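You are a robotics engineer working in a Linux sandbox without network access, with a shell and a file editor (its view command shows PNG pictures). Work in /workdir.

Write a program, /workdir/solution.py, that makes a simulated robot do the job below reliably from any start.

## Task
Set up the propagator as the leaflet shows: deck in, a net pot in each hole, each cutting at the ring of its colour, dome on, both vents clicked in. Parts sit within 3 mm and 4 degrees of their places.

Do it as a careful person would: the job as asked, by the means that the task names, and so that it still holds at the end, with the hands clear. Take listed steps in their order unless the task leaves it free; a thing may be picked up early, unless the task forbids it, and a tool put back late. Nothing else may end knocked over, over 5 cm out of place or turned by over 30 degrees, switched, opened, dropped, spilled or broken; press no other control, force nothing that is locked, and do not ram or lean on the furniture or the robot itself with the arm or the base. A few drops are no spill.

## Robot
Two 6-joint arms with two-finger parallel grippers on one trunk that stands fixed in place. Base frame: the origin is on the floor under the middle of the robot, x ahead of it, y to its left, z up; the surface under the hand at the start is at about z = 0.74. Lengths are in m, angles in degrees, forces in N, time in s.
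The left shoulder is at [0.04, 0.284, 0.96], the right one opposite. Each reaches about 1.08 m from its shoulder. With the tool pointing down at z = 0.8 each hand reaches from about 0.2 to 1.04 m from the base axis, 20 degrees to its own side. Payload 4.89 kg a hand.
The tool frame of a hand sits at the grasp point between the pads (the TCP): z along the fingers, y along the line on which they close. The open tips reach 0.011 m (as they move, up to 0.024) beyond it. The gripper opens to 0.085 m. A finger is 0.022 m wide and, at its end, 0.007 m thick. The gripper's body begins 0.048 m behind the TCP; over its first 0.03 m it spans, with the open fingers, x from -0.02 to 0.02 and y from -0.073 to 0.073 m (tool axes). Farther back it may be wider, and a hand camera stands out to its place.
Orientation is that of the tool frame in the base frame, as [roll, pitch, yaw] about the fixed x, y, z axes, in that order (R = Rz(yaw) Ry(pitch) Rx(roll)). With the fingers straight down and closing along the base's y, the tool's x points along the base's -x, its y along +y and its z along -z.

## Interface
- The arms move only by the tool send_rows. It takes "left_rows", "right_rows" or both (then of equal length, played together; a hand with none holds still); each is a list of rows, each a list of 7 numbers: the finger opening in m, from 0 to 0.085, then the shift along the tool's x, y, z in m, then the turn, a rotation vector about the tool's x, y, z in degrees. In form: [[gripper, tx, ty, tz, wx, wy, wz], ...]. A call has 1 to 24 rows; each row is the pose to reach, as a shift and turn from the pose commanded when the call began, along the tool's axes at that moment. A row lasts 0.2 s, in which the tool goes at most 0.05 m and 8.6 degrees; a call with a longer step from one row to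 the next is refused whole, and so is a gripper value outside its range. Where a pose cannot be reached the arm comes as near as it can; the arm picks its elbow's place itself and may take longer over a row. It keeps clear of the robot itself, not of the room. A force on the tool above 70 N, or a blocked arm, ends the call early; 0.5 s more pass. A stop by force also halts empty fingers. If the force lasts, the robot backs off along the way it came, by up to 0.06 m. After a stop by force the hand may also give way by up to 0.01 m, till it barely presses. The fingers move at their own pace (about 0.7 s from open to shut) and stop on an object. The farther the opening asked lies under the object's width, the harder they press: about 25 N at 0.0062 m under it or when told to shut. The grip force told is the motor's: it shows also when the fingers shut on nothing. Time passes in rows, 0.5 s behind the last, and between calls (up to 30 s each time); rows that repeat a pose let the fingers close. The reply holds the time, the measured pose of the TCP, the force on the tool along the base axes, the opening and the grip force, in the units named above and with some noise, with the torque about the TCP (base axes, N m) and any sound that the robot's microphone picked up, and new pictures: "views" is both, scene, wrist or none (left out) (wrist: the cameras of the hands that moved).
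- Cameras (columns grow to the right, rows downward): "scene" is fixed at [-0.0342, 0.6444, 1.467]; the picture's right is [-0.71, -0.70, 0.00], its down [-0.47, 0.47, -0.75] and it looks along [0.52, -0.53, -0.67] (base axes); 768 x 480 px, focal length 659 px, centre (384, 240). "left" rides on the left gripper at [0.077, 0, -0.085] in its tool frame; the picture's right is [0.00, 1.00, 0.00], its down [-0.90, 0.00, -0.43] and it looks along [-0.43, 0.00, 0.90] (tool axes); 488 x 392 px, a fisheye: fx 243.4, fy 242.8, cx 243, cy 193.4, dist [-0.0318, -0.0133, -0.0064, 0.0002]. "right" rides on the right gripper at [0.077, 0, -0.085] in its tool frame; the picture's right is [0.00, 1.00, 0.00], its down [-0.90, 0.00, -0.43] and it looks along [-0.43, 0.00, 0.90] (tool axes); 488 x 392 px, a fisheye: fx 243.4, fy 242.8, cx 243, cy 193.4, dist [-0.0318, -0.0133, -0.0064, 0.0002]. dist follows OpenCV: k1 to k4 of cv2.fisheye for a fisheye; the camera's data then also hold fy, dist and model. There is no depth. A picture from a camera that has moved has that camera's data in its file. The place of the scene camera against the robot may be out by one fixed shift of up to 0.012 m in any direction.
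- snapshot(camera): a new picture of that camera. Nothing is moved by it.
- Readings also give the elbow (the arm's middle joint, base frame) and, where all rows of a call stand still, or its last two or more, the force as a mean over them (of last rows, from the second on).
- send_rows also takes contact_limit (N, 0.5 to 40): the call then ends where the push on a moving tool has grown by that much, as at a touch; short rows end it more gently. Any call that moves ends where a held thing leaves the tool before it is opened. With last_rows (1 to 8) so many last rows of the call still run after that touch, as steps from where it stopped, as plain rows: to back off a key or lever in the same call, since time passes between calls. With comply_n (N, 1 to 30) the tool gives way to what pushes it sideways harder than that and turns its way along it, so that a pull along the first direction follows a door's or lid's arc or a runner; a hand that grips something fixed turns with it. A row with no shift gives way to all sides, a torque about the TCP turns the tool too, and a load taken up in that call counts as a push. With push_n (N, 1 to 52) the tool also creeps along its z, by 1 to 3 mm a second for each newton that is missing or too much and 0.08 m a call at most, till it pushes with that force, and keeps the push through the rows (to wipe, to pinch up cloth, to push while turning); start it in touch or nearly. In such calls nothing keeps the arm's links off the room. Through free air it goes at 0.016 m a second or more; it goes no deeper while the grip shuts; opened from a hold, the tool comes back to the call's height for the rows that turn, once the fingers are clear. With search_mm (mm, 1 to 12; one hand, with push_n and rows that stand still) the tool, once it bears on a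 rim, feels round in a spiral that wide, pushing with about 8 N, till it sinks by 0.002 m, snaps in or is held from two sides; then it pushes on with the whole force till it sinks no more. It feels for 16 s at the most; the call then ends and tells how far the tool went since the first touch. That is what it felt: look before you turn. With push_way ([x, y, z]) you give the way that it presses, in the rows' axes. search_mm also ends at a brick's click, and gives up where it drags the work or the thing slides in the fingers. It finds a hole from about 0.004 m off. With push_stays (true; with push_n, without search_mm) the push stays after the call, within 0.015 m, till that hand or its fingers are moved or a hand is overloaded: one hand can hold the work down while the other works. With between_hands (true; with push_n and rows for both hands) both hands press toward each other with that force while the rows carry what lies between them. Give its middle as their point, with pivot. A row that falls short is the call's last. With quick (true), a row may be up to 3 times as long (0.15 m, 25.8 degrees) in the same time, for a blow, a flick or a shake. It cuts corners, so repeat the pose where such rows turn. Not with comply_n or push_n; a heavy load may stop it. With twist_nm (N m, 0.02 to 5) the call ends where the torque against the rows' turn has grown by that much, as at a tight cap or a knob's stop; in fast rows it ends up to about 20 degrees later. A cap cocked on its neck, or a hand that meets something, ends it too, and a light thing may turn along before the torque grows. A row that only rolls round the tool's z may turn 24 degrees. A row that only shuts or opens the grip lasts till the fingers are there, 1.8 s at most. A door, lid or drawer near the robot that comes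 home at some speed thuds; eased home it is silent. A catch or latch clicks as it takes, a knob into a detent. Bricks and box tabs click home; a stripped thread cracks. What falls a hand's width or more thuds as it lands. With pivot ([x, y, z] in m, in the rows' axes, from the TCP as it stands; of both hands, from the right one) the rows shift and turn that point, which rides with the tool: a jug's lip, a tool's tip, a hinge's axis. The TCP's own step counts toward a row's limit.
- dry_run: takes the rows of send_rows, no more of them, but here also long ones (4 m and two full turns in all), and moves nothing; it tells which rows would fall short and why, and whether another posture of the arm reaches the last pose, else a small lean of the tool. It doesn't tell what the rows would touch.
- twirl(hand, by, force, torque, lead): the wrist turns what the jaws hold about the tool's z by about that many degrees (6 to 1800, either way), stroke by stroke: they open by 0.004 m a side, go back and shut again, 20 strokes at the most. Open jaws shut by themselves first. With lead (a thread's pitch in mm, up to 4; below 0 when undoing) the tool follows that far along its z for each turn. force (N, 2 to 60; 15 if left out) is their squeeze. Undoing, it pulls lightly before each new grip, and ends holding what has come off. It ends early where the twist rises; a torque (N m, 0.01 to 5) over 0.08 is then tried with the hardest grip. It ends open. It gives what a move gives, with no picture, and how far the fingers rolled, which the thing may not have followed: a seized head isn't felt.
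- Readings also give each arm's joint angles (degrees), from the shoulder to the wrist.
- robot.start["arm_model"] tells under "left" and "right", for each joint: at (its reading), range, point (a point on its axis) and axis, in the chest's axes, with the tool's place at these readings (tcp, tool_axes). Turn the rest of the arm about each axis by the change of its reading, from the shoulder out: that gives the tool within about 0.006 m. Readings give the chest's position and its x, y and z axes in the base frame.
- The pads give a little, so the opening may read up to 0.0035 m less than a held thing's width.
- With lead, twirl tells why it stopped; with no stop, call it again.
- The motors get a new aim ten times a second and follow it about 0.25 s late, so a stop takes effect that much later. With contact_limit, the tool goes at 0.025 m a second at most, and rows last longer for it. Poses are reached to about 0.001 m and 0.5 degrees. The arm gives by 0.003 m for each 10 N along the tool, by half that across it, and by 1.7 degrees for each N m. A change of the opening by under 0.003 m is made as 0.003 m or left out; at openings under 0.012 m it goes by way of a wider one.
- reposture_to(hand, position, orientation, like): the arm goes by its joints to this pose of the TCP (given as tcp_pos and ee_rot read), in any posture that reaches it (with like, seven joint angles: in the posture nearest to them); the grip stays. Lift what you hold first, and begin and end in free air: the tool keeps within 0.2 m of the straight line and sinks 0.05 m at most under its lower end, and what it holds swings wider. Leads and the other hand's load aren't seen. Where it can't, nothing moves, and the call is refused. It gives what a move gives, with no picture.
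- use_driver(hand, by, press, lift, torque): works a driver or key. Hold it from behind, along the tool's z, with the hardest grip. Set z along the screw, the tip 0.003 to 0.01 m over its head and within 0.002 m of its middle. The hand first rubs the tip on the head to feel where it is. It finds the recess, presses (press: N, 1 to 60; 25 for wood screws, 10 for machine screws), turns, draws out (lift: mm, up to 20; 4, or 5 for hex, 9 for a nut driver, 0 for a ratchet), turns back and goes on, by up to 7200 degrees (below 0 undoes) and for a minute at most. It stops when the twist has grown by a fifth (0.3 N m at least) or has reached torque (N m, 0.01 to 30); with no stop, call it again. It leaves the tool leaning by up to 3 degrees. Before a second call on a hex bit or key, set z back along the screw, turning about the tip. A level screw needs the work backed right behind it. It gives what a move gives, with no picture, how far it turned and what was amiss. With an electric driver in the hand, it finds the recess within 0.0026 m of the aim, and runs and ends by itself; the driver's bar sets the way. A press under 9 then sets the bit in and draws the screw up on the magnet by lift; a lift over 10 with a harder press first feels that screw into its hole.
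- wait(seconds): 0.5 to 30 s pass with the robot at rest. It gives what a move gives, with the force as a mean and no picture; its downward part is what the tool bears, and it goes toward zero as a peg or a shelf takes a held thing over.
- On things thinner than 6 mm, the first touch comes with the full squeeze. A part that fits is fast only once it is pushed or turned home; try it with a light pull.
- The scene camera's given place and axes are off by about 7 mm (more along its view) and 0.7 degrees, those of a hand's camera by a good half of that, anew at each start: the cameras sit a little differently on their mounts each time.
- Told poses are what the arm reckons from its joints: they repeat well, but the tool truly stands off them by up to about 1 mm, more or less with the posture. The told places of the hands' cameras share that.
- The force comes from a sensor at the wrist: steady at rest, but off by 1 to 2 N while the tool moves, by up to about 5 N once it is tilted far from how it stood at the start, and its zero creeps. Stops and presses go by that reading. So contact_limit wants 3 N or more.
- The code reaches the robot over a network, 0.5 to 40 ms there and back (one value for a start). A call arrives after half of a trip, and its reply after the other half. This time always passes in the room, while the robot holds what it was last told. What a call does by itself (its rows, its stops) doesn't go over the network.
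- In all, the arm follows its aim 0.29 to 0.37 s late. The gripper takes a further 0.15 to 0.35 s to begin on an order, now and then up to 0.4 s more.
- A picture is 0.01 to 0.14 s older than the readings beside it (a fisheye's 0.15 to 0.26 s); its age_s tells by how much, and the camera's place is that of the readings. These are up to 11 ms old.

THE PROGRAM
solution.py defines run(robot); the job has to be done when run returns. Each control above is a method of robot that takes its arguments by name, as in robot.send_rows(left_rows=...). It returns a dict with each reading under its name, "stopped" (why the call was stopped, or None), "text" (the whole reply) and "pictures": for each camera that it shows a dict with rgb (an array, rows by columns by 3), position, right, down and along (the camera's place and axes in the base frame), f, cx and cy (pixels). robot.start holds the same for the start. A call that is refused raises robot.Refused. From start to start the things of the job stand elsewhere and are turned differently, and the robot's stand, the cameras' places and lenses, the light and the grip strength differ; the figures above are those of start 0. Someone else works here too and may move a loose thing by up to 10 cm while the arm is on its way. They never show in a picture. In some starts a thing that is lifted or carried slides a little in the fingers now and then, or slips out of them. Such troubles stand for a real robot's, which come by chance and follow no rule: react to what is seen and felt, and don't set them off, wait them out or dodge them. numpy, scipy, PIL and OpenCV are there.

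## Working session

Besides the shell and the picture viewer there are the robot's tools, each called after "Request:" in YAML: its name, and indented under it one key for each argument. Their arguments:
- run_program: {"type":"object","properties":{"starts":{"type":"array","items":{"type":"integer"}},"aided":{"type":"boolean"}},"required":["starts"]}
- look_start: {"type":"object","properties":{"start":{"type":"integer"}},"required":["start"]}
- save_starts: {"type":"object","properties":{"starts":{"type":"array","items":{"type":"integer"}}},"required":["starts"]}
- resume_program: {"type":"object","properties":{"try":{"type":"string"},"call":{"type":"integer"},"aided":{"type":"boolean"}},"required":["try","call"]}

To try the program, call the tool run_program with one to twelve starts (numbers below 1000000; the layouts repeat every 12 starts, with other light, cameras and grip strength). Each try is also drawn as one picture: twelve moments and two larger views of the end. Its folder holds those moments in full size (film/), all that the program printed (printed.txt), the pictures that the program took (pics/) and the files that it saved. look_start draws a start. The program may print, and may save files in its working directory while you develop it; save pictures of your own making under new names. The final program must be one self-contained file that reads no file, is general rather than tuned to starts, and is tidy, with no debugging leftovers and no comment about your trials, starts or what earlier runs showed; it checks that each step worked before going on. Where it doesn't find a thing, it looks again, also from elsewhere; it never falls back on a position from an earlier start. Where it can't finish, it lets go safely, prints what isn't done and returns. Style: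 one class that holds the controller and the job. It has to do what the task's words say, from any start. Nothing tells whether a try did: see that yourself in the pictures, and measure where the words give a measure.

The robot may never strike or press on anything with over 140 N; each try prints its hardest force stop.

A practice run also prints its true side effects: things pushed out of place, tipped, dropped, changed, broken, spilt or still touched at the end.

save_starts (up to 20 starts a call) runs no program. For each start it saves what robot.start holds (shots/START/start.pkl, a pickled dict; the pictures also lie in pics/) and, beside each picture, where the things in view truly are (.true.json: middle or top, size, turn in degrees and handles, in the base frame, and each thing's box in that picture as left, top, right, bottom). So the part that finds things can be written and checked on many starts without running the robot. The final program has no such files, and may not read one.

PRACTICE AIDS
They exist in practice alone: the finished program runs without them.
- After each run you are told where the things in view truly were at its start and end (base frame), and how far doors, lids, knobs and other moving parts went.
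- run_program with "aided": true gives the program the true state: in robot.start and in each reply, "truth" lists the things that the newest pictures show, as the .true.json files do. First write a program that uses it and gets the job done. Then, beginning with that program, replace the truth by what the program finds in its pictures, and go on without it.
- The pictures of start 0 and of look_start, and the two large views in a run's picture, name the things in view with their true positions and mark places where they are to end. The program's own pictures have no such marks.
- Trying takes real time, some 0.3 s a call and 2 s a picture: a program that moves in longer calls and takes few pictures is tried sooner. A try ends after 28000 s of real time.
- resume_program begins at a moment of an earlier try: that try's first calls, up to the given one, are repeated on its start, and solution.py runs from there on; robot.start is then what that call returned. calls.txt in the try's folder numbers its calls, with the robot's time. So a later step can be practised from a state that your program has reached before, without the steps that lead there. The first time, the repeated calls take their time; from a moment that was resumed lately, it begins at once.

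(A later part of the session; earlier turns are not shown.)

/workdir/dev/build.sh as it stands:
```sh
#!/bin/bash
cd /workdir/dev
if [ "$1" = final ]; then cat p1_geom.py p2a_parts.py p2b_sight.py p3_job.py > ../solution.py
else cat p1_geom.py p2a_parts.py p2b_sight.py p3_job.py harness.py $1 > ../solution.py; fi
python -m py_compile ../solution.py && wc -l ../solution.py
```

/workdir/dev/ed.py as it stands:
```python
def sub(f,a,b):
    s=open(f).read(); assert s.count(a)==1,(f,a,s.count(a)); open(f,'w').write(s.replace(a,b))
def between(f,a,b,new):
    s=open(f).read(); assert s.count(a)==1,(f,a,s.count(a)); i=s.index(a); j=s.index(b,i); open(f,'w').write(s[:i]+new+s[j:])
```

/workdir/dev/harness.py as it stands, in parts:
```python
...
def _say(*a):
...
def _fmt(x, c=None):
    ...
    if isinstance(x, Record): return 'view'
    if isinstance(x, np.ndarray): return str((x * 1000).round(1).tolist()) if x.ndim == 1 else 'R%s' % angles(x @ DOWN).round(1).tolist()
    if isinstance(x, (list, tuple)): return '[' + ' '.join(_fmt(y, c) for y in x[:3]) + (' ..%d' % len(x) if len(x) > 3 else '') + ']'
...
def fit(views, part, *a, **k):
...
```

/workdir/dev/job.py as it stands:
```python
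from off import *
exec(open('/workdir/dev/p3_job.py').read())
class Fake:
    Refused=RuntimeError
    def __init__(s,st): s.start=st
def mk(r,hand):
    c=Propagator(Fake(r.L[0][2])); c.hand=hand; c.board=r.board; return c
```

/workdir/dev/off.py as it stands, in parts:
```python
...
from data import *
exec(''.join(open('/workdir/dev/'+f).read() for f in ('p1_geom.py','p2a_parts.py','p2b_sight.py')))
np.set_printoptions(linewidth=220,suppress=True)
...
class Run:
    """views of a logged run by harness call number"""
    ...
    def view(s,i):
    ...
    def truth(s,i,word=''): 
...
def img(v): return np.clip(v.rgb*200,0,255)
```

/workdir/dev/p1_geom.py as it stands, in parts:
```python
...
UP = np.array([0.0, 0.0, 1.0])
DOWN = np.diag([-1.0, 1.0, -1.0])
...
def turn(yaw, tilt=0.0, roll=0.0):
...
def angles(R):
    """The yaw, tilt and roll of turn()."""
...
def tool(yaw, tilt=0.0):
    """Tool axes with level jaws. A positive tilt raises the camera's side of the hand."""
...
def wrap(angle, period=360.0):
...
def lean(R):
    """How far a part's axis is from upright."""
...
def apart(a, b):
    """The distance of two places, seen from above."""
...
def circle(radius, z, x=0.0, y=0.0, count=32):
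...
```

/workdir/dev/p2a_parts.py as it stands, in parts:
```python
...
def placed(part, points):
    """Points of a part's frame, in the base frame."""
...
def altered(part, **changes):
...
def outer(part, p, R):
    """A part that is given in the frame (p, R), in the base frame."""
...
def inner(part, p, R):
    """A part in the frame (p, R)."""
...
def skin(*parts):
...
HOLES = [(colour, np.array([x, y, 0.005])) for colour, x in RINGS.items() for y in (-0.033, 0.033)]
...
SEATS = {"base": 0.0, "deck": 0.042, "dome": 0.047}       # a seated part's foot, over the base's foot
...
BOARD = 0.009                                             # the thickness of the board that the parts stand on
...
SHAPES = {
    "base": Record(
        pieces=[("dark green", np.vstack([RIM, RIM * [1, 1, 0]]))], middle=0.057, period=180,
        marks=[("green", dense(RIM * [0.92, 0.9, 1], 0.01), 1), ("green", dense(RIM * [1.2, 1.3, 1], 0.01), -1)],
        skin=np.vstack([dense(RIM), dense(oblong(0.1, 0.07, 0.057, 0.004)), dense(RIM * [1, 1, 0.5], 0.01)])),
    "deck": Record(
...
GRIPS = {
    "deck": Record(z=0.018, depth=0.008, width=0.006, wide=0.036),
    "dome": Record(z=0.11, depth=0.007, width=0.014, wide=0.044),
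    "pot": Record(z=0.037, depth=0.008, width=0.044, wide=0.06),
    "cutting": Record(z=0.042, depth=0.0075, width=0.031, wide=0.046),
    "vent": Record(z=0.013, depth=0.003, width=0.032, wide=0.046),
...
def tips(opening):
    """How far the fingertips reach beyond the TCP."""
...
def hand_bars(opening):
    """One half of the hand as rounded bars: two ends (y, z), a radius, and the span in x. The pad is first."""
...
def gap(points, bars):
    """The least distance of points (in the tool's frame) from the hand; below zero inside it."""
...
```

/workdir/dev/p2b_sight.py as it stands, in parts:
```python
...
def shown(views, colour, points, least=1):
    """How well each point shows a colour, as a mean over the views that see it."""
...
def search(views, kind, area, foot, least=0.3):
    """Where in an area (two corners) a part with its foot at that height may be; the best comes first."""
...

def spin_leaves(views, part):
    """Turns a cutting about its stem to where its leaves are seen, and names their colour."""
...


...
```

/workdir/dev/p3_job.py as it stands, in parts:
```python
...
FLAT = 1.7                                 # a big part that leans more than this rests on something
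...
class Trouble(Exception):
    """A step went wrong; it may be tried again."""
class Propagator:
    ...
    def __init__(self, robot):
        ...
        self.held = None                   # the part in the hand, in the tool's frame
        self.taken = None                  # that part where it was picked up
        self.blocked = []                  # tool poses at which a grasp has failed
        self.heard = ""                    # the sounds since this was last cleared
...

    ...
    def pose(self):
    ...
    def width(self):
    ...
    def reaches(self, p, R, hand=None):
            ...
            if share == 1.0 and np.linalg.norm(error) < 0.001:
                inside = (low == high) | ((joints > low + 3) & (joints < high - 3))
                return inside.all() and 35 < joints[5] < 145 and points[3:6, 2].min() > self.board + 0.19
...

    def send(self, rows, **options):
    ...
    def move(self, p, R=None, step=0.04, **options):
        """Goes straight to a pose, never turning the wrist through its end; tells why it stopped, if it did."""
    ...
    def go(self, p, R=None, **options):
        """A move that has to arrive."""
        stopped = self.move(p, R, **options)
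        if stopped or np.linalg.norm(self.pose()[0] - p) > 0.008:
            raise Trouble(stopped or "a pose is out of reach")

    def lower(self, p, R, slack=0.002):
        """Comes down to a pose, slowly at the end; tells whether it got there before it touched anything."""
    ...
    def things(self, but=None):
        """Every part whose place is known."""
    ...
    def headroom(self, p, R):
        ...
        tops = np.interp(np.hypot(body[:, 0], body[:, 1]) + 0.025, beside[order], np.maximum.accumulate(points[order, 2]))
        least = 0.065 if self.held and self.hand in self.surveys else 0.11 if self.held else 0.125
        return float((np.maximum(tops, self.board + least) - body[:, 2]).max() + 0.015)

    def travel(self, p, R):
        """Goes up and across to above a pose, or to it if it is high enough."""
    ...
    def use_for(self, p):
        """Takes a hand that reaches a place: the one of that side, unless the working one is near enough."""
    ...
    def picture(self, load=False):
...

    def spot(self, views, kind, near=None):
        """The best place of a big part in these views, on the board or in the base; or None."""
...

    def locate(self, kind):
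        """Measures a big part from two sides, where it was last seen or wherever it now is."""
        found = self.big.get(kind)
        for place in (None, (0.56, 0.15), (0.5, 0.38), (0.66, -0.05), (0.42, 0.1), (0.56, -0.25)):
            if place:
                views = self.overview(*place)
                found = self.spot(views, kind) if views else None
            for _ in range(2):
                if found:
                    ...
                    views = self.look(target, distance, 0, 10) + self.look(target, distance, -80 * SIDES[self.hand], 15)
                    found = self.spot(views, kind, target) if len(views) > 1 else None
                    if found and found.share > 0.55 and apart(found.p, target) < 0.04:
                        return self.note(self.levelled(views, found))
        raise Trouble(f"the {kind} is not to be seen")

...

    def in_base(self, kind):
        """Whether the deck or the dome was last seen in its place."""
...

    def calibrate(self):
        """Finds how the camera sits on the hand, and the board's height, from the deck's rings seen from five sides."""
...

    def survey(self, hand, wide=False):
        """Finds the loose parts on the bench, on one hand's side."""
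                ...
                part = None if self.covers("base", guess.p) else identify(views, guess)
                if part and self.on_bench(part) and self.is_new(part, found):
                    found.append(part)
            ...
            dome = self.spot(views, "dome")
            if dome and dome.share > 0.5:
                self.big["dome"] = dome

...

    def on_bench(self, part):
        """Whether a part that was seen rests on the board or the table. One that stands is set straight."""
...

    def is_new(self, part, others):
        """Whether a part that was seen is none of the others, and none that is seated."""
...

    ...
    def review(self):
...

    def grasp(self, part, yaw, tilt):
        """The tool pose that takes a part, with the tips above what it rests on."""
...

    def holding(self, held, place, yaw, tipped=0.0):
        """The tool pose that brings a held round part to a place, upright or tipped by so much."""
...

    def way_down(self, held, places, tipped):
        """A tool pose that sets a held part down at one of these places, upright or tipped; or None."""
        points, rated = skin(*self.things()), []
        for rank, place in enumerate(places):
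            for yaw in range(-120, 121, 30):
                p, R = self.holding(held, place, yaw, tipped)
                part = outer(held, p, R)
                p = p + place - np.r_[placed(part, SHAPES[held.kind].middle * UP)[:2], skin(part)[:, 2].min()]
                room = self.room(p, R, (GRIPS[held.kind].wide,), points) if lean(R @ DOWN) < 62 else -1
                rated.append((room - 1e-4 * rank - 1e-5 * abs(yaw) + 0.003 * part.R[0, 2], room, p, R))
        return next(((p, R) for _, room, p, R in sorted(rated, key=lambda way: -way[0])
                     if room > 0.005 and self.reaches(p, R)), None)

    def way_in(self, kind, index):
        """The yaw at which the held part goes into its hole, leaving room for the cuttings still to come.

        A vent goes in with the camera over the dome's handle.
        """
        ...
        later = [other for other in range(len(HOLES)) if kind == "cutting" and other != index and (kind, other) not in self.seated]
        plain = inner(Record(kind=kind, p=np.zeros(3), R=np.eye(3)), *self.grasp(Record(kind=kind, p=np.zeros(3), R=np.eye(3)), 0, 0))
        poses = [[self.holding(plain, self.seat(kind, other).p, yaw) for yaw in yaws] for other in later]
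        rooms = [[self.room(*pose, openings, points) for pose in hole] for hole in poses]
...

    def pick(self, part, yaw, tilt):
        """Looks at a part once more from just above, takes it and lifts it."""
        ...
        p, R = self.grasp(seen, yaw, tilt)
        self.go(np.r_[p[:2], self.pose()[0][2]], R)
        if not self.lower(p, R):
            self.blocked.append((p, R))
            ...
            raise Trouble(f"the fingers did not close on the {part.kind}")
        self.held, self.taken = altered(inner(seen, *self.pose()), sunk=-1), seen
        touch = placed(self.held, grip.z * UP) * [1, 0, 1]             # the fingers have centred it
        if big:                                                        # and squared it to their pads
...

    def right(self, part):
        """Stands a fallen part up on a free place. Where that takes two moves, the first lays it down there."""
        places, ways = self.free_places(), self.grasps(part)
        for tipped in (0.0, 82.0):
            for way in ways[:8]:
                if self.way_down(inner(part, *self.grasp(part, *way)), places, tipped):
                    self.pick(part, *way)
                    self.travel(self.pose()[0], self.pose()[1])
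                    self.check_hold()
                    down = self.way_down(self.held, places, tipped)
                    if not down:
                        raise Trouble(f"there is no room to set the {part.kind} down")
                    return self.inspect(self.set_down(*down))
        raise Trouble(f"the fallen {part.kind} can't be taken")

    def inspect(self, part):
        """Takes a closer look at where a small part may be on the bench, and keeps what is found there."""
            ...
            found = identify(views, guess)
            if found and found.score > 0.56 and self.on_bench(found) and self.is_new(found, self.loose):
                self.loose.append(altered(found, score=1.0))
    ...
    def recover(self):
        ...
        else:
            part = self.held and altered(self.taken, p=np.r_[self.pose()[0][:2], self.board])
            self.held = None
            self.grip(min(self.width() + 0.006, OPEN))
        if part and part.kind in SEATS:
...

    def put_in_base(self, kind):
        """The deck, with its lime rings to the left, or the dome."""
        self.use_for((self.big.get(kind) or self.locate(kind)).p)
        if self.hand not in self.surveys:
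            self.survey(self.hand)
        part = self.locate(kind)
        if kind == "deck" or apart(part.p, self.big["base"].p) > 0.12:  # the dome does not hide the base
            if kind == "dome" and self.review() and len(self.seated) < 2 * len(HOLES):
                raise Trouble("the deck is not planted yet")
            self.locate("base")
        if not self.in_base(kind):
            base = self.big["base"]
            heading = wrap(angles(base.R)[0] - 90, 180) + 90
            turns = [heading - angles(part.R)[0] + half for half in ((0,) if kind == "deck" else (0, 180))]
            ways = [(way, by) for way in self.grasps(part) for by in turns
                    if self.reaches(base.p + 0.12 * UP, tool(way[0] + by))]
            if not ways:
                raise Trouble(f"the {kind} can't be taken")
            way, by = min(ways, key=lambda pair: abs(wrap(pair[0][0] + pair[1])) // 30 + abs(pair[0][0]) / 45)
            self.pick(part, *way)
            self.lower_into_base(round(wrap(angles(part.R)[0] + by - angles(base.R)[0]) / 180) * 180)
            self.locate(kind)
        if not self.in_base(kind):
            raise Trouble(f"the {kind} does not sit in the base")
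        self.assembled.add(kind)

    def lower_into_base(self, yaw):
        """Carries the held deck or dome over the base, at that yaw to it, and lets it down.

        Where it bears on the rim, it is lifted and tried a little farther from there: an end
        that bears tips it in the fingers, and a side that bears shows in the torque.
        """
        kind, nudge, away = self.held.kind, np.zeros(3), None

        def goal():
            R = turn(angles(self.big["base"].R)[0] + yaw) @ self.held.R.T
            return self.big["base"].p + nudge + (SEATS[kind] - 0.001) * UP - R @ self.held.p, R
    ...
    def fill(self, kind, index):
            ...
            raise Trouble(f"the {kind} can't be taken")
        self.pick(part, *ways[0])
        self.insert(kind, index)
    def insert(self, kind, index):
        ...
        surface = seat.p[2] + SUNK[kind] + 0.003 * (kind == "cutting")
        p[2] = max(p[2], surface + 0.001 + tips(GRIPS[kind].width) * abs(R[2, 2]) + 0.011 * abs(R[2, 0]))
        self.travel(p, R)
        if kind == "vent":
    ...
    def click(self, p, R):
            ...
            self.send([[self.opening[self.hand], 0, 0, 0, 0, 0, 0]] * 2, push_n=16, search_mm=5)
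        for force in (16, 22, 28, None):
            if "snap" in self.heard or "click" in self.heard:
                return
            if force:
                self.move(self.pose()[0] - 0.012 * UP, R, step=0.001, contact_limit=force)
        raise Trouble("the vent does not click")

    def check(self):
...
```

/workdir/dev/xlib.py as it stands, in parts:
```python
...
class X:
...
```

```bash
cd /workdir/dev; export OMP_NUM_THREADS=1 OPENBLAS_NUM_THREADS=1; grep '<dome' ../runs/015_start42/dbg.txt | head -3 | cut -c1-120; cat > w1.py <<'E'
from job import *
from PIL import Image
r=Run('015_start42'); t=r.truth(85,'dome')[0]; print(t)
dome=Record(kind='dome',p=np.array(t['centre'])-[0,0,.06],R=turn(t['yaw']))
for i in (206,241):
    e=r.L[i][2]; p=np.array(e['left_tcp_pos']); R=Rotation.from_euler('xyz',e['left_ee_rot'],degrees=True).as_matrix()
    loc=(skin(dome)-p)@R; print(i,[round(1000*gap(loc,hand_bars(.06)[[k]]),1) for k in range(10)])
ims=[img(r.view(204)),img(r.view(238))]
r2=Run('015_start34'); i=int(re.search(r'\[(\d+)\] survey\(left\)',open(r2.dir+'/dbg.txt').read())[1])
Image.fromarray(np.hstack(ims).astype(np.uint8)).save('/tmp/a.png')
E
timeout 550 python w1.py; grep -n 'survey\|<vent' ../runs/015_start34/dbg.txt | cut -c1-110 | head -20; grep -n 'survey\|<vent' ../runs/015_start42/dbg.txt | cut -c1-110 | head -24
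```

```text
        <dome [569.3, 254.6, 749.1] y12.7 l0.4 s0.68 err[-0.3, -1.3, 0.1] t0> 0.90
        <dome [569.8, 254.5, 749.2] y12.8 l0.1 s0.73 err[-0.1, -1.5, 0.2] t0> 0.92
        <dome [568.2, 256.8, 749.8] y13.4 l0.5 s0.85 err[-1.7, 0.3, 0.8] t0> 0.50
{'name': 'clear propagator dome', 'centre': [0.57, 0.256, 0.809], 'size': [0.196, 0.136, 0.12], 'yaw': 13.0, 'tilt': 0, 'foot_top_z': [0.749, 0.869]}
206 [27.0, 28.3, 2.3, 26.7, 30.0, 2.8, 1.3, 8.2, -3.5, 25.3]
241 [24.1, 24.6, -2.6, 20.4, 23.0, 9.5, -0.7, -3.2, 7.2, 13.9]
5:  [31] survey(right) = None 
16:        <vent [556.4, 64.0, 749.7] y-0.0 l0.0 s0.79 err[0.4, 0.0, 1.2] t0> 1.10
17:        <vent [491.5, 3.0, 749.7] y0.1 l0.0 s0.75> 1.05
35:  [86] survey(left) = None 
46:        <vent [557.5, 64.3, 749.7] y0.1 l0.0 s0.79 err[1.5, 0.3, 1.2] t0> 1.11
47:        <vent [492.6, 3.5, 749.7] y-0.0 l0.0 s0.73> 1.03
143:  [190] survey(left) = None 
151:        <vent [557.4, 64.4, 749.7] y0.1 l0.0 s0.78 err[1.4, 0.4, 1.2] t0> 1.10
152:        <vent [492.7, 3.7, 749.7] y-0.1 l0.0 s0.76> 1.07
158:  [203] survey(right) = None 
167:        <vent [556.5, 64.1, 749.7] y-0.1 l0.0 s0.83 err[0.5, 0.1, 1.2] t0> 1.16
168:        <vent [491.4, 3.4, 749.7] y0.0 l0.0 s0.72> 1.01
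189:  [235] survey(right) = None 
198:        <vent [556.4, 64.2, 749.7] y-0.1 l0.0 s0.84 err[0.4, 0.2, 1.2] t0> 1.17
199:        <vent [491.5, 3.3, 749.7] y0.0 l0.0 s0.78> 1.09
204:  [248] survey(left) = None 
211:        <vent [557.4, 64.3, 749.7] y0.1 l0.0 s0.81 err[1.4, 0.3, 1.2] t0> 1.13
212:        <vent [493.2, 3.3, 740.7] y-0.1 l0.0 s0.74> 1.04
419:  [482 864s] > left pick <vent [557.4, 64.3, 749.7] y0.1 l0.0 s0.81 err[1.4, 0.3, 1.2] t0> 60 0
422:  [489] pick(60) = None held <vent [-0.4, 0.1, 33.9] y-120.0 l179.4 s0.94> w32.0 -> <vent [557.2, 63.8, 77
5:  [31] survey(right) = None 
16:        <vent [415.9, 14.8, 749.1] y0.3 l0.0 s0.86 err[-1.1, -0.2, 0.6] t0> 1.20
17:        <vent [325.8, 31.6, 749.1] y0.1 l0.0 s0.59> 0.83
35:  [86] survey(left) = None 
46:        <vent [415.9, 14.5, 749.1] y-0.1 l0.0 s0.78 err[-1.1, -0.5, 0.6] t0> 1.08
47:        <vent [326.6, 32.5, 749.1] y-0.2 l0.0 s0.69> 0.96
167:  [221] survey(left) = None 
175:        <vent [415.9, 14.3, 749.1] y-0.2 l0.0 s0.78 err[-1.1, -0.7, 0.6] t0> 1.09
176:        <vent [326.5, 32.2, 749.1] y-0.2 l0.0 s0.63> 0.88
182:  [234] survey(right) = None 
189:        <vent [415.9, 14.8, 749.1] y0.3 l0.0 s0.88 err[-1.1, -0.2, 0.6] t0> 1.22
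190:        <vent [325.9, 31.6, 749.1] y0.1 l0.0 s0.63> 0.88
206:  [256] survey(left) = None 
212:        <vent [415.9, 14.3, 749.1] y-0.1 l0.0 s0.79 err[-1.1, -0.7, 0.6] t0> 1.11
213:        <vent [325.9, 32.0, 749.1] y-0.2 l0.0 s0.69> 0.96
218:  [269] survey(right) = None 
226:        <vent [415.7, 14.8, 749.1] y0.4 l0.0 s0.88 err[-1.3, -0.2, 0.6] t0> 1.24
227:        <vent [326.0, 31.4, 749.1] y0.0 l0.0 s0.65> 0.90
310:  [383] survey(right) = None 
316:        <vent [415.9, 14.8, 749.1] y0.3 l0.0 s0.86 err[-1.1, -0.2, 0.6] t0> 1.21
317:        <vent [326.1, 31.3, 749.1] y0.0 l0.0 s0.64> 0.90
320:  [396] survey(left) = None 
323:        <vent [415.9, 14.3, 749.1] y-0.2 l0.0 s0.78 err[-1.1, -0.7, 0.6] t0> 1.08
324:        <vent [327.3, 31.7, 740.1] y-0.2 l0.0 s0.61> 0.85
```

View /tmp/a.png

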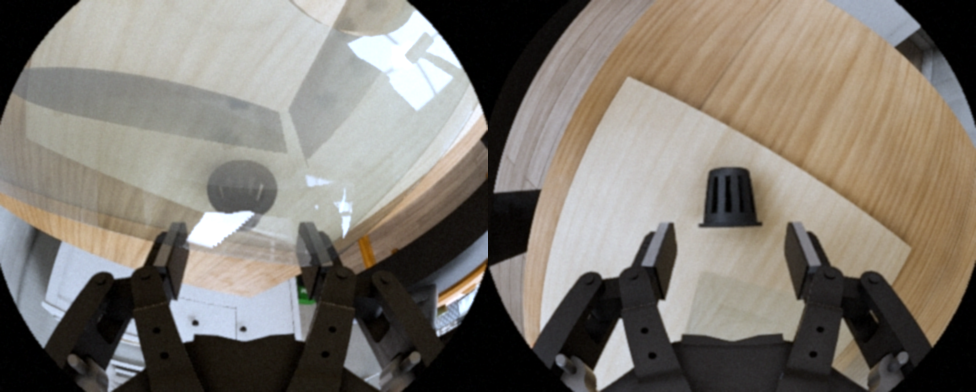

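```bash
cd /workdir/dev; export OMP_NUM_THREADS=1 OPENBLAS_NUM_THREADS=1; cat > w2.py <<'E'
from job import *
from PIL import Image
r=Run('015_start37'); S=[j for j in r.shots if 354<j<=415]; print(S); print(r.truth(415,'dome'))
Image.fromarray(np.vstack([np.hstack([img(r.view(j))[::2,::2] for j in S[k:k+5]]) for k in (0,5,10)]).astype(np.uint8)).save('/tmp/a.png')
E
timeout 550 python w2.py
```

```text
[358, 360, 362, 364, 366, 368, 370, 372, 374, 376, 378, 380, 382, 384, 386, 388, 390, 392, 394, 396, 398, 400, 402, 404, 406, 408, 410, 413, 415]
[{'name': 'clear propagator dome', 'centre': [0.622, 0.222, 0.849], 'size': [0.196, 0.136, 0.12], 'yaw': -141.0, 'tilt': 33, 'foot_top_z': [0.74, 0.959]}]
```

View /tmp/a.png

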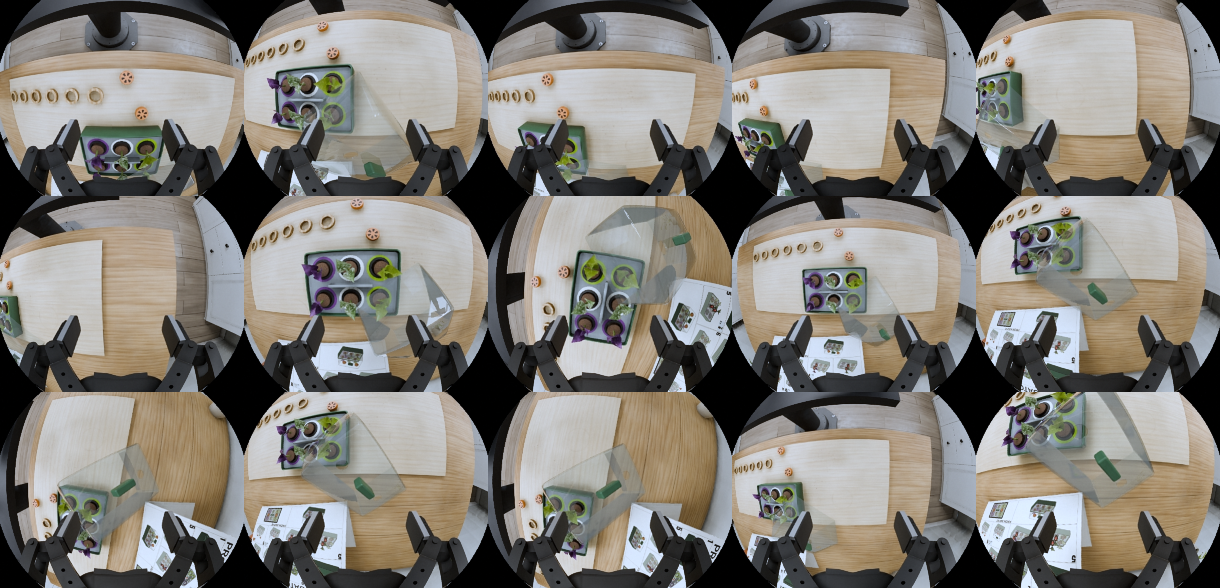

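```bash
cd /workdir/dev; export OMP_NUM_THREADS=1 OPENBLAS_NUM_THREADS=1; cat > w3.py <<'E'
from job import *
from PIL import Image
np.set_printoptions(precision=1)
def askew(views, kind, area, board):
    middle = SHAPES[kind].middle * UP
    guesses = sorted((guess for rise in np.arange(-0.045, 0.1, 0.015) for guess in search(views, kind, area, board + rise, 0.25)[:2]), key=lambda part: -part.score)
    print([(placed(g,middle)*1000,round(float(g.score),2),round(angles(g.R)[0])) for g in guesses[:4]])
    fits=[]
    for guess in guesses[:2]:
        for pitch in (-36,-18,0,18,36):
            for roll in (-36,-18,0,18,36):
                R = guess.R @ turn(0,pitch,roll)
                fits.append(fit(views, altered(guess, R=R, p=placed(guess, middle) - R @ middle), 0.01, 15, reaches=(16,12,9,6,4)))
    fits.sort(key=lambda f:-f.share)
    print([round(f.share,2) for f in fits[:12]])
    return fit(views,fits[0],0.01,10,reaches=(7,5,3,2,2))
r=Run('015_start37'); t=r.truth(415,'dome')[0]; ims=[]
for S in ((372,374,376),(376,378),(378,380,374),(370,372,374)):
    V=[r.view(j) for j in S]; t0=time.time()
    f=askew(V,'dome',((.4,0),(.8,.4)),r.board); print(S,'s%.2f'%f.share,(placed(f,.06*UP)-t['centre'])*1000,angles(f.R),'lean %.1f'%lean(f.R),'%.1fs'%(time.time()-t0))
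E
timeout 550 python w3.py
```

```text
[(array([648. , 234. , 889.5]), 0.96, 42), (array([656. , 238. , 874.5]), 0.95, 42), (array([662. , 240. , 859.5]), 0.9, 30), (array([640. , 228. , 904.5]), 0.86, 42)]
[np.float64(0.6), np.float64(0.6), np.float64(0.6), np.float64(0.6), np.float64(0.6), np.float64(0.59), np.float64(0.55), np.float64(0.44), np.float64(0.26), np.float64(0.23), np.float64(0.23), np.float64(0.23)]
(372, 374, 376) s0.66 [ 1.5 -0.5  0.8] [38.9 32.6  6. ] lean 33.1 3.4s
[(array([652. , 230. , 859.5]), 0.99, 36), (array([650. , 232. , 874.5]), 0.99, 36), (array([654. , 228. , 844.5]), 0.97, 54), (array([648. , 234. , 889.5]), 0.97, 36)]
[np.float64(0.62), np.float64(0.62), np.float64(0.62), np.float64(0.62), np.float64(0.44), np.float64(0.43), np.float64(0.41), np.float64(0.4), np.float64(0.32), np.float64(0.31), np.float64(0.31), np.float64(0.31)]
(376, 378) s0.67 [1.  0.1 3.4] [39.3 32.4  6.3] lean 32.9 2.7s
[(array([648. , 234. , 889.5]), 0.96, 42), (array([652. , 234. , 874.5]), 0.95, 30), (array([644. , 232. , 904.5]), 0.88, 36), (array([656. , 234. , 859.5]), 0.86, 48)]
[np.float64(0.63), np.float64(0.63), np.float64(0.63), np.float64(0.51), np.float64(0.46), np.float64(0.42), np.float64(0.3), np.float64(0.3), np.float64(0.28), np.float64(0.27), np.float64(0.26), np.float64(0.25)]
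(378, 380, 374) s0.67 [ 1.3 -0.1  2.4] [39.2 32.4  6.2] lean 32.9 3.6s
[(array([666. , 244. , 859.5]), 0.97, 36), (array([656. , 238. , 874.5]), 0.97, 36), (array([674. , 248. , 844.5]), 0.97, 36), (array([684. , 254. , 829.5]), 0.96, 36)]
[np.float64(0.61), np.float64(0.61), np.float64(0.61), np.float64(0.61), np.float64(0.58), np.float64(0.57), np.float64(0.57), np.float64(0.26), np.float64(0.23), np.float64(0.21), np.float64(0.21), np.float64(0.21)]
(370, 372, 374) s0.62 [ 1.9 -0.4  0.5] [39.2 32.6  6.2] lean 33.1 3.2s
```

```bash
cd /workdir/dev; cp p3_job.py p3_job_v2.py; cat > e.py <<'E'
from ed import *
f='p2b_sight.py'
sub(f,'''def spin_leaves(views, part):''','''def leaning(views, kind, area, board):
    """Fits of a deck or a dome that may lean on something, from many first guesses."""
    middle, tilts = SHAPES[kind].middle * UP, range(-36, 37, 18)
    guesses = [guess for rise in np.arange(-0.03, 0.1, 0.015) for guess in search(views, kind, area, board + rise, 0.15)[:2]]
    fits = [fit(views, altered(guess, R=R, p=placed(guess, middle) - R @ middle), 0.01, 15, reaches=(16, 12, 9, 6, 4))
            for guess in sorted(guesses, key=lambda part: -part.score)[:3]
            for R in (guess.R @ turn(0, pitch, roll) for pitch in tilts for roll in tilts)]
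    return [fit(views, part) for part in sorted(fits, key=lambda part: -part.share)[:2]]


def spin_leaves(views, part):''')
f='p2a_parts.py'
sub(f,'width=0.006, wide=0.036','width=0.006, wide=0.05')
sub(f,'width=0.014, wide=0.044','width=0.014, wide=0.06')
f='p3_job.py'
sub(f,'((joints > low + 3) & (joints < high - 3))','((joints > low + 22) & (joints < high - 3))')
sub(f,'''        stopped = self.move(p, R, **options)
        if stopped or np''','''        stopped = self.move(p, R, **options)
        if not stopped and np.linalg.norm(self.pose()[0] - p) > 0.004:  # it began against a load
            stopped = self.move(p, R, **options)
        if stopped or np''')
sub(f,'''        self.blocked = []  ''','''        self.homes = {}                    # where deck and dome last stood on the board
        self.dropped = None                # which of them has fallen and not been found again
        self.blocked = []  ''')
sub(f,'''        least = 0.065 if self.held and self.hand in self.surveys else 0.11 if self.held else 0.125
''','''        least = 0.23 if self.dropped else 0.125 if not self.held else 0.065 if self.hand in self.surveys else 0.11
''')
between(f,'    def spot(self, views','    def locate(self','''    def spot(self, views, kind, near=None, askew=False):
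        """The best place of a big part in these views: on the board, in the base or, if wanted, askew; or None."""
        area = ((0.25, -0.7), (0.9, 0.7)) if near is None else (near[:2] - 0.2, near[:2] + 0.2)
        guesses = [altered(guess, sunk=0.012 if kind == "dome" and rise else -1) for rise in {0.0, SEATS[kind]}
                   for guess in search(views, kind, area, self.board + rise, 0.5)[:3]]
        if kind == "base":                 # a deck in it hides its green floor
            guesses += [altered(guess, kind=kind, p=guess.p - SEATS["deck"] * UP)
                        for guess in search(views, "deck", area, self.board + SEATS["deck"], 0.5)[:1]]
        if kind == "dome":                 # the base is as green as the handle, but lower
            guesses = [guess for guess in guesses if guess.p[2] > self.board or apart(guess.p, self.big["base"].p) > 0.1]
        if kind in self.big:
            guesses.append(self.big[kind])
        fits = [fit(views, guess, (0.02, 0.02, 0.01 if len(views) > 1 else 0.003), (1, 1, 10) if kind == "base" else (4, 4, 10),
                    reaches=(12, 10, 7, 5, 3, 2, 2)) for guess in guesses]
        if askew and all(part.share < 0.65 for part in fits):
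            fits += leaning(views, kind, area, self.board)
        return max((part for part in fits if part.share > 0.3), key=lambda part: part.share, default=None)

''')
sub(f,'''        found = self.big.get(kind)
        for place''','''        found, askew = self.big.get(kind), kind != "base"
        for place''')
sub(f,'''                found = self.spot(views, kind) if views else None
            for _ in''','''                found = self.spot(views, kind, None, askew) if views else None
            for _ in''')
sub(f,'''self.spot(views, kind, target) if len(views) > 1 else None
                    if found and found.share > 0.55 and apart(found.p, target) < 0.04:
''','''self.spot(views, kind, target, askew) if len(views) > 1 else None
                    if found and found.share > 0.5 and apart(placed(found, SHAPES[kind].middle * UP), target) < 0.04:
                        self.dropped = None if kind == self.dropped else self.dropped
''')
sub(f,'''            if dome and dome.share > 0.5:
''','''            if dome and dome.share > 0.5 and apart(dome.p, self.big.get("dome", self.big["base"]).p) > 0.01:
''')
between(f,'    def on_bench(self, part):','    def is_new(','''    def on_bench(self, part, views):
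        """Whether a part that was seen rests on the board or the table. One that stands is set straight."""
        if not -BOARD - 0.007 < skin(part)[:, 2].min() - self.board < 0.008:
            return False
        if lean(part.R) < 10:
            x, y, _ = placed(part, SHAPES[part.kind].middle * UP)
            on_board = part.p[2] > self.board - 0.55 * BOARD or shown(views, "board", circle(0.035, self.board, x, y)).mean() > 0.65
            part.p, part.R = np.array([x, y, self.board - BOARD * (not on_board)]), turn(angles(part.R)[0])
        return True

''')
sub(f,'if part and self.on_bench(part) and','if part and self.on_bench(part, views) and')
sub(f,'self.on_bench(found) and','self.on_bench(found, views) and')
between(f,'    def grasp(self, part, yaw, tilt):','    def holding(','''    def grasp(self, part, R):
        """The tool pose that takes a part with these tool axes, with the tips above what the part rests on."""
        grip = GRIPS[part.kind]
        touch = placed(part, grip.z * UP)
        spare = touch[2] - skin(part)[:, 2].min() - 0.003 - 0.011 * abs(R[2, 0])
        return touch - R[:, 2] * (tips(grip.width) - min(grip.depth, spare / abs(R[2, 2]))), R

    def grasps(self, part, least=-0.012):
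        """The tool axes with which a part can be taken, leaving at least that much room; the best come first."""
        grip, spin, tipped = GRIPS[part.kind], angles(part.R)[0], lean(part.R)
        points = skin(*self.things(but=part))
        if part.kind in SEATS:
            ways = [(part.R @ turn(half, off) @ DOWN, abs(off) * 2e-4) for half in (0, 180)
                    for off in ((0,) if tipped < 10 else (0, -20, 20))]
        elif tipped < 10 and part.kind == "cutting":                   # the knuckles have to pass the leaves
            ways = [(tool(spin + half + off), abs(off - 5) * 2e-4) for half in (0, 180) for off in range(-23, 34, 7)]
        elif tipped < 10:
            ways = [(tool(yaw), 0.0) for yaw in range(-100, 101, 10)]
        else:
            heading, best = np.degrees(np.arctan2(part.R[1, 2], part.R[0, 2])), min(tipped, 45)
            ways = [(tool(heading + half + off, -tilt if half else tilt), (best - tilt) * 1e-4 + off * 3e-4) for half in (0, 180)
                    for tilt in np.linspace(0, best, 7) for off in ((0,) if tipped < 150 else (0, 45, 90, 135))]
            points = np.vstack([points, skin(part)]) if part.kind == "cutting" else points
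            points = points[np.linalg.norm(points - placed(part, 0.021 * UP), axis=1) > 0.03]
        rated = []
        for R, cost in ways:
            p = self.grasp(part, R)[0]
            room = self.room(p, R, (grip.wide, grip.width), points)
            if room > least and self.reaches(p, R):
                rated.append((3 * min(room, 0.004) + room / 3 - cost - max(abs(angles(R @ DOWN)[0]) - 60, 0) * 4e-5, R))
        return [R for _, R in sorted(rated, key=lambda way: -way[0])]

''')
between(f,'    def way_down(self','    def way_in(','''    def way_down(self, held, places, tipped):
        """A tool pose that sets a held part down at one of these places, tipped by so much; or None."""
        points, rated, openings = skin(*self.things()), [], (GRIPS[held.kind].wide,)
        for rank, place in enumerate(places):
            for yaw in range(-120, 121, 30):
                p, R = self.holding(held, place, yaw, tipped)
                part = outer(held, p, R)
                p = p + place - np.r_[placed(part, SHAPES[held.kind].middle * UP)[:2], skin(part)[:, 2].min()]
                room = self.room(p, R, openings, points) if lean(R @ DOWN) < 62 else -1
                if tipped > 45:            # it has to be taken again, from its top
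                    again = tool(np.degrees(np.arctan2(part.R[1, 2], part.R[0, 2])), 35)
                    room = min(room, self.room(*self.grasp(outer(held, p, R), again), openings, points))
                rated.append((room - 1e-4 * rank - 1e-5 * abs(yaw) + 0.003 * part.R[0, 2], room, p, R))
        return next(((p, R) for _, room, p, R in sorted(rated, key=lambda way: -way[0])
                     if room > 0.005 and self.reaches(p, R) and self.reaches(p + 0.12 * UP, R)), None)

''')
sub(f,'''        plain = inner(Record(kind=kind, p=np.zeros(3), R=np.eye(3)), *self.grasp(Record(kind=kind, p=np.zeros(3), R=np.eye(3)), 0, 0))
''','''        plain = inner(self.seat(kind, index), *self.grasp(self.seat(kind, index), DOWN))
''')
between(f,'    def pick(self, part, yaw, tilt):','        self.go(np.r_[p[:2], self.pose()[0][2]], R)\n        if not self.lower(p, R):','''    def pick(self, part, R):
        """Looks at a part once more from just above, takes it with these tool axes and lifts it."""
        grip, big = GRIPS[part.kind], part.kind in SEATS
        p, R = self.grasp(part, R)
        self.travel(p, R)
        self.opening[self.hand] = grip.wide
        above = skin(part)[:, 2].max() + 0.012 + tips(grip.wide)
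        self.go(np.r_[p[:2], min(above, self.pose()[0][2])], R, contact_limit=4)
        seen = fit([self.picture()], part, (0.002, 0.002, 0.0005), (0.1, 0.1, 2) if lean(part.R) < 10 else (2, 2, 3))
        if seen.share < (0.4 if big else 0.5) or apart(seen.p, part.p) > 0.006:
            raise Trouble(f"the {part.kind} is not where it was")
        p, R = self.grasp(seen, seen.R @ part.R.T @ R if big else R)
''')
sub(f,'''        self.held, self.taken = altered(inner(seen, *self.pose()), sunk=-1), seen
''','''        if big and seen.p[2] < self.board + 0.006:
            self.homes[part.kind] = seen
        self.held, self.taken = altered(inner(seen, *self.pose()), sunk=-1), self.homes.get(part.kind, seen)
''')
sub(f,'''        self.taken = None                  # that part where it was picked up
''','''        self.taken = None                  # that part where it is to be put back
''')
between(f,'    def right(self, part):','    def inspect(self','''    def right(self, part):
        """Stands a fallen part up on a free place. Where that takes two moves, the first lays it down there."""
        places, roomy, tight = self.free_places(), self.grasps(part, 0.001), self.grasps(part)
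        R = next((R for ways, tipped in ((roomy, 0), (roomy, 82), (tight, 0), (tight, 82)) for R in ways[:6]
                  if self.way_down(inner(part, *self.grasp(part, R)), places, tipped)), None)
        if R is None:
            raise Trouble(f"the fallen {part.kind} can't be taken")
        self.pick(part, R)
        self.travel(*self.pose())
        self.check_hold()
        down = next(filter(None, (self.way_down(self.held, places, tipped) for tipped in (0, 7, 82))), None)
        if not down:
            raise Trouble(f"there is no room to set the {part.kind} down")
        self.inspect(self.set_down(*down))

''')
sub(f,'''            part = self.held and altered(self.taken, p=np.r_[self.pose()[0][:2], self.board])
''','''            part = self.held and altered(self.taken, p=np.r_[self.pose()[0][:2], self.board])
            self.dropped = part.kind if part and part.kind in SEATS else self.dropped
''')
between(f,'    def put_in_base(self, kind):','    def lower_into_base(','''    def put_in_base(self, kind):
        """The deck, with its lime rings to the left, or the dome. One that has fallen on something is only put back."""
        part = self.locate(kind)
        if self.hand not in self.surveys:
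            self.survey(self.hand)
        raised = part.p[2] > self.board + 0.006
        if raised and not self.in_base(kind, 2.5) and kind in self.homes:
            self.take_towards(part, [self.homes[kind]])
            self.big[kind] = self.put_back()
            return
        if kind == "dome" and not raised and self.review() and len(self.seated) < 2 * len(HOLES):
            raise Trouble("the deck is not planted yet")
        if kind == "deck" or not raised:   # the dome hides the base
            self.locate("base")
        if not self.in_base(kind):
            base = self.big["base"]
            R = base.R @ turn(180 * (base.R[1, 0] < 0))
            goals = [altered(base, R=R @ turn(half)) for half in ((0,) if kind == "deck" else (0, 180))]
            self.lower_into_base(base.R.T @ self.take_towards(self.big[kind], goals).R)
            self.locate(kind)
        if not self.in_base(kind):
            raise Trouble(f"the {kind} does not sit in the base")
        self.assembled.add(kind)

    def take_towards(self, part, goals):
        """Picks up the deck or the dome so that the wrist can bring it to one of some poses; gives that one."""
        self.use_for(part.p)
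        ways = [(R, goal.R @ part.R.T @ R, goal) for R in self.grasps(part)[:4] for goal in goals]
        ways = [way for way in ways if self.reaches(way[2].p + 0.15 * UP, way[1])]
        if not ways:
            raise Trouble(f"the {part.kind} can't be taken")
        R, _, goal = min(ways, key=lambda way: sum(abs(angles(R @ DOWN)[0]) for R in way[:2]) + 9 * lean(way[1] @ DOWN))
        self.pick(part, R)
        return goal

''')
sub(f,'''    def lower_into_base(self, yaw):
        """Carries the held deck or dome over the base, at that yaw to it, and lets it down.''','''    def lower_into_base(self, facing):
        """Carries the held deck or dome over the base, facing so in the base's frame, and lets it down.''')
sub(f,'R = turn(angles(self.big["base"].R)[0] + yaw) @ self.held.R.T','R = self.big["base"].R @ facing @ self.held.R.T')
between(f,'    def in_base(self, kind):','    def calibrate(','''    def in_base(self, kind, leeway=1.0):
        """Whether the deck or the dome was last seen in its place."""
        part = inner(self.big[kind], self.big["base"].p, self.big["base"].R)
        off = apart(part.p, [0, 0]) / 0.006, (part.p[2] - SEATS[kind]) / 0.004, wrap(angles(part.R)[0], 180) / 4, lean(part.R) / FLAT
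        return np.abs(off).max() < leeway

''')
sub(f,'self.pick(part, *ways[0])','self.pick(part, ways[0])')
sub(f,'''        p[2] = max(p[2], surface + 0.001 + tips(GRIPS[kind].width) * abs(R[2, 2]) + 0.011 * abs(R[2, 0]))
''','''        lowest = surface + 0.001 + tips(GRIPS[kind].width) * abs(R[2, 2]) + 0.011 * abs(R[2, 0])
        if kind == "vent" and lowest > p[2] + 0.002:
            raise Trouble("the vent is held too deep to be pushed home")
        p[2] = max(p[2], lowest)
''')
sub(f,'''        for force in (16, 22, 28, None):
            if "snap" in self.heard or "click" in self.heard:
                return
            if force:
                self.move(self.pose()[0] - 0.012 * UP, R, step=0.001, contact_limit=force)
        raise Trouble("the vent does not click")
''','''        forces = [16, 22, 28]
        while "snap" not in self.heard and "click" not in self.heard:
            if not forces:
                raise Trouble("the vent does not click")
            self.move(self.pose()[0] - 0.012 * UP, R, step=0.001, contact_limit=forces.pop(0))
''')
E
python e.py; grep -n 'score' p3_job.py | cut -c1-140; grep -A4 'lower() = True.*\[.* 92[0-9]' ../runs/015_start3[259]/dbg.txt | grep -B2 -A1 'click()' | cut -c26-150 | head -24
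```

```text
354:                    self.loose.append(altered(part, score=1.0))
365:                self.loose.append(altered(part, score=1.0))
578:            if found and found.score > 0.56 and self.on_bench(found, views) and self.is_new(found, self.loose):
579:                self.loose.append(altered(found, score=1.0))
588:        parts = [part for part in self.loose if part.kind == kind and part.score > SURE]
604:            doubtful = [part for part in self.loose if part.kind == kind and part.score <= SURE]
606:                self.inspect(max(doubtful, key=lambda part: part.score))
xt-      [350] STOPPED  13 (left hand): the force on the tool changed by as much as  [ 0.6909 -0.1396  0.9219] [-0.4  0.   1.
xt-      [350] heard snap [ 0.6909 -0.1396  0.9219] [-0.4  0.   1.9]
xt-  [350] click() = None [690.9, -139.6, 921.9]
xt-  [352] release() = <vent [691.1, -139.8, 888.0] y-120.2 l0.3 s0.96 err[0.1, -0.8, 0.5] t0> 

xt-      [367] STOPPED  13 (left hand): the force on the tool changed by as much as  [ 0.6906 -0.0222  0.921 ] [ 0.5 -0.4  1.
xt-      [367] heard snap [ 0.6906 -0.0222  0.921 ] [ 0.5 -0.4  1.5]
xt-  [367] click() = None [690.6, -22.2, 921.0]
xt-  [369] release() = <vent [690.4, -22.3, 887.1] y0.0 l0.4 s0.95> 

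xt-      [399] STOPPED  11 (left hand): the force on the tool changed by as much as  [0.6902 0.0328 0.9211] [0.1 0.5 1. ]
xt-      [399] heard snap [0.6902 0.0328 0.9211] [0.1 0.5 1. ]
xt-  [399] click() = None [690.2, 32.8, 921.1]
xt-  [401] release() = <vent [690.4, 32.3, 887.6] y-60.1 l0.1 s1.00 err[0.5, 0.3, 0.1] t0> 

xt-      [449] STOPPED  10 (left hand): the force on the tool changed by as much as  [0.5417 0.0504 0.9218] [ 0.6 -0.3  1.7]
xt-      [449] heard snap [0.5417 0.0504 0.9218] [ 0.6 -0.3  1.7]
xt-  [449] click() = None [541.7, 50.4, 921.8]
xt-  [451] release() = <vent [541.4, 50.3, 887.5] y-0.3 l0.6 s1.00> 
```

```bash
cd /workdir/dev; python - <<'E'
from ed import *
sub('p3_job.py','lowest > p[2] + 0.002:','lowest > p[2] + 0.001:')
sub('harness.py',"    if isinstance(x, np.ndarray): return","    if isinstance(x, np.ndarray) and x.ndim == 2 and x.shape != (3, 3): return 'arr'\n    if isinstance(x, np.ndarray): return")
E
cat > sabotage.py <<'E'

def PRESET(c):
    rng = np.random.default_rng(int(abs(c.robot.start['left_tcp_pos'][0] * 1e4 + c.robot.start['right_tcp_pos'][1] * 1e7)))
    plan = {'deck': 0 if rng.random() < .5 else -1, 'pot': int(rng.integers(1, 6)), 'cutting': int(rng.integers(0, 6)),
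            'dome': 0 if rng.random() < .5 else -1, 'vent': int(rng.integers(0, 2)) if rng.random() < .7 else -1}
    _say('PLAN', plan); count = Counter(); send = c.send; st = dict(armed=False)
    def arm(name):
        fn = getattr(c, name)
        def w(*a):
            k = c.held.kind; st['armed'] = count[k] == plan[k]; count[k] += 1
            return fn(*a)
        setattr(c, name, w)
    arm('insert'); arm('lower_into_base')
    def s(rows, **o):
        rows = np.array(rows, float)
        if st['armed'] and c.held and np.hypot(rows[-1, 1], rows[-1, 2]) > .06:
            st['armed'] = False; k = max(int(len(rows) * rng.uniform(.25, 1.1)) - 2, 0)
            rows[min(k, len(rows) - 1):, 0] = c.width() + .02; send(rows[:k + 3], **o); c.robot.wait(seconds=1)
            _say('[%d] DROPPED %s at' % (c.robot.n, c.held.kind), np.round(c.pose()[0], 3))
            return 'the held thing left the tool (practice)'
        return send(rows, **o)
    c.send = s
E
./build.sh sabotage.py; export OMP_NUM_THREADS=1 OPENBLAS_NUM_THREADS=1; cat > w4.py <<'E'
from job import *
r=Run('015_start37'); c=mk(r,'left'); b=r.truth(415,'base')[0]
c.big['base']=Record(kind='base',p=np.array(b['centre'])*[1,1,0]+r.board*UP,R=turn(b['yaw'])); c.centre=c.big['base'].p[:2]
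V=[r.view(j) for j in (376,378)]; t0=time.time(); f=c.spot(V,'dome',np.array([.62,.22,.8]),True); print(f.share,angles(f.R),time.time()-t0)
t0=time.time(); g=c.spot([r.view(374)],'dome',None,True); print(g.share,angles(g.R),g.p,f.p,time.time()-t0)
c.big['dome']=f; print([angles(R@DOWN).round() for R in c.grasps(f)], c.in_base('dome',2.5))
E
timeout 500 python w4.py
```

```text
1444 ../solution.py
0.6695352839931153 [39.2816087  32.34519096  6.2843643 ] 4.006977081298828
0.7380952380952381 [38.77573532 32.90180619  6.13987729] [0.5945319  0.20647661 0.79891025] [0.59415912 0.20694969 0.80199833] 6.4356560707092285
[array([37., 12.,  5.])] False
```

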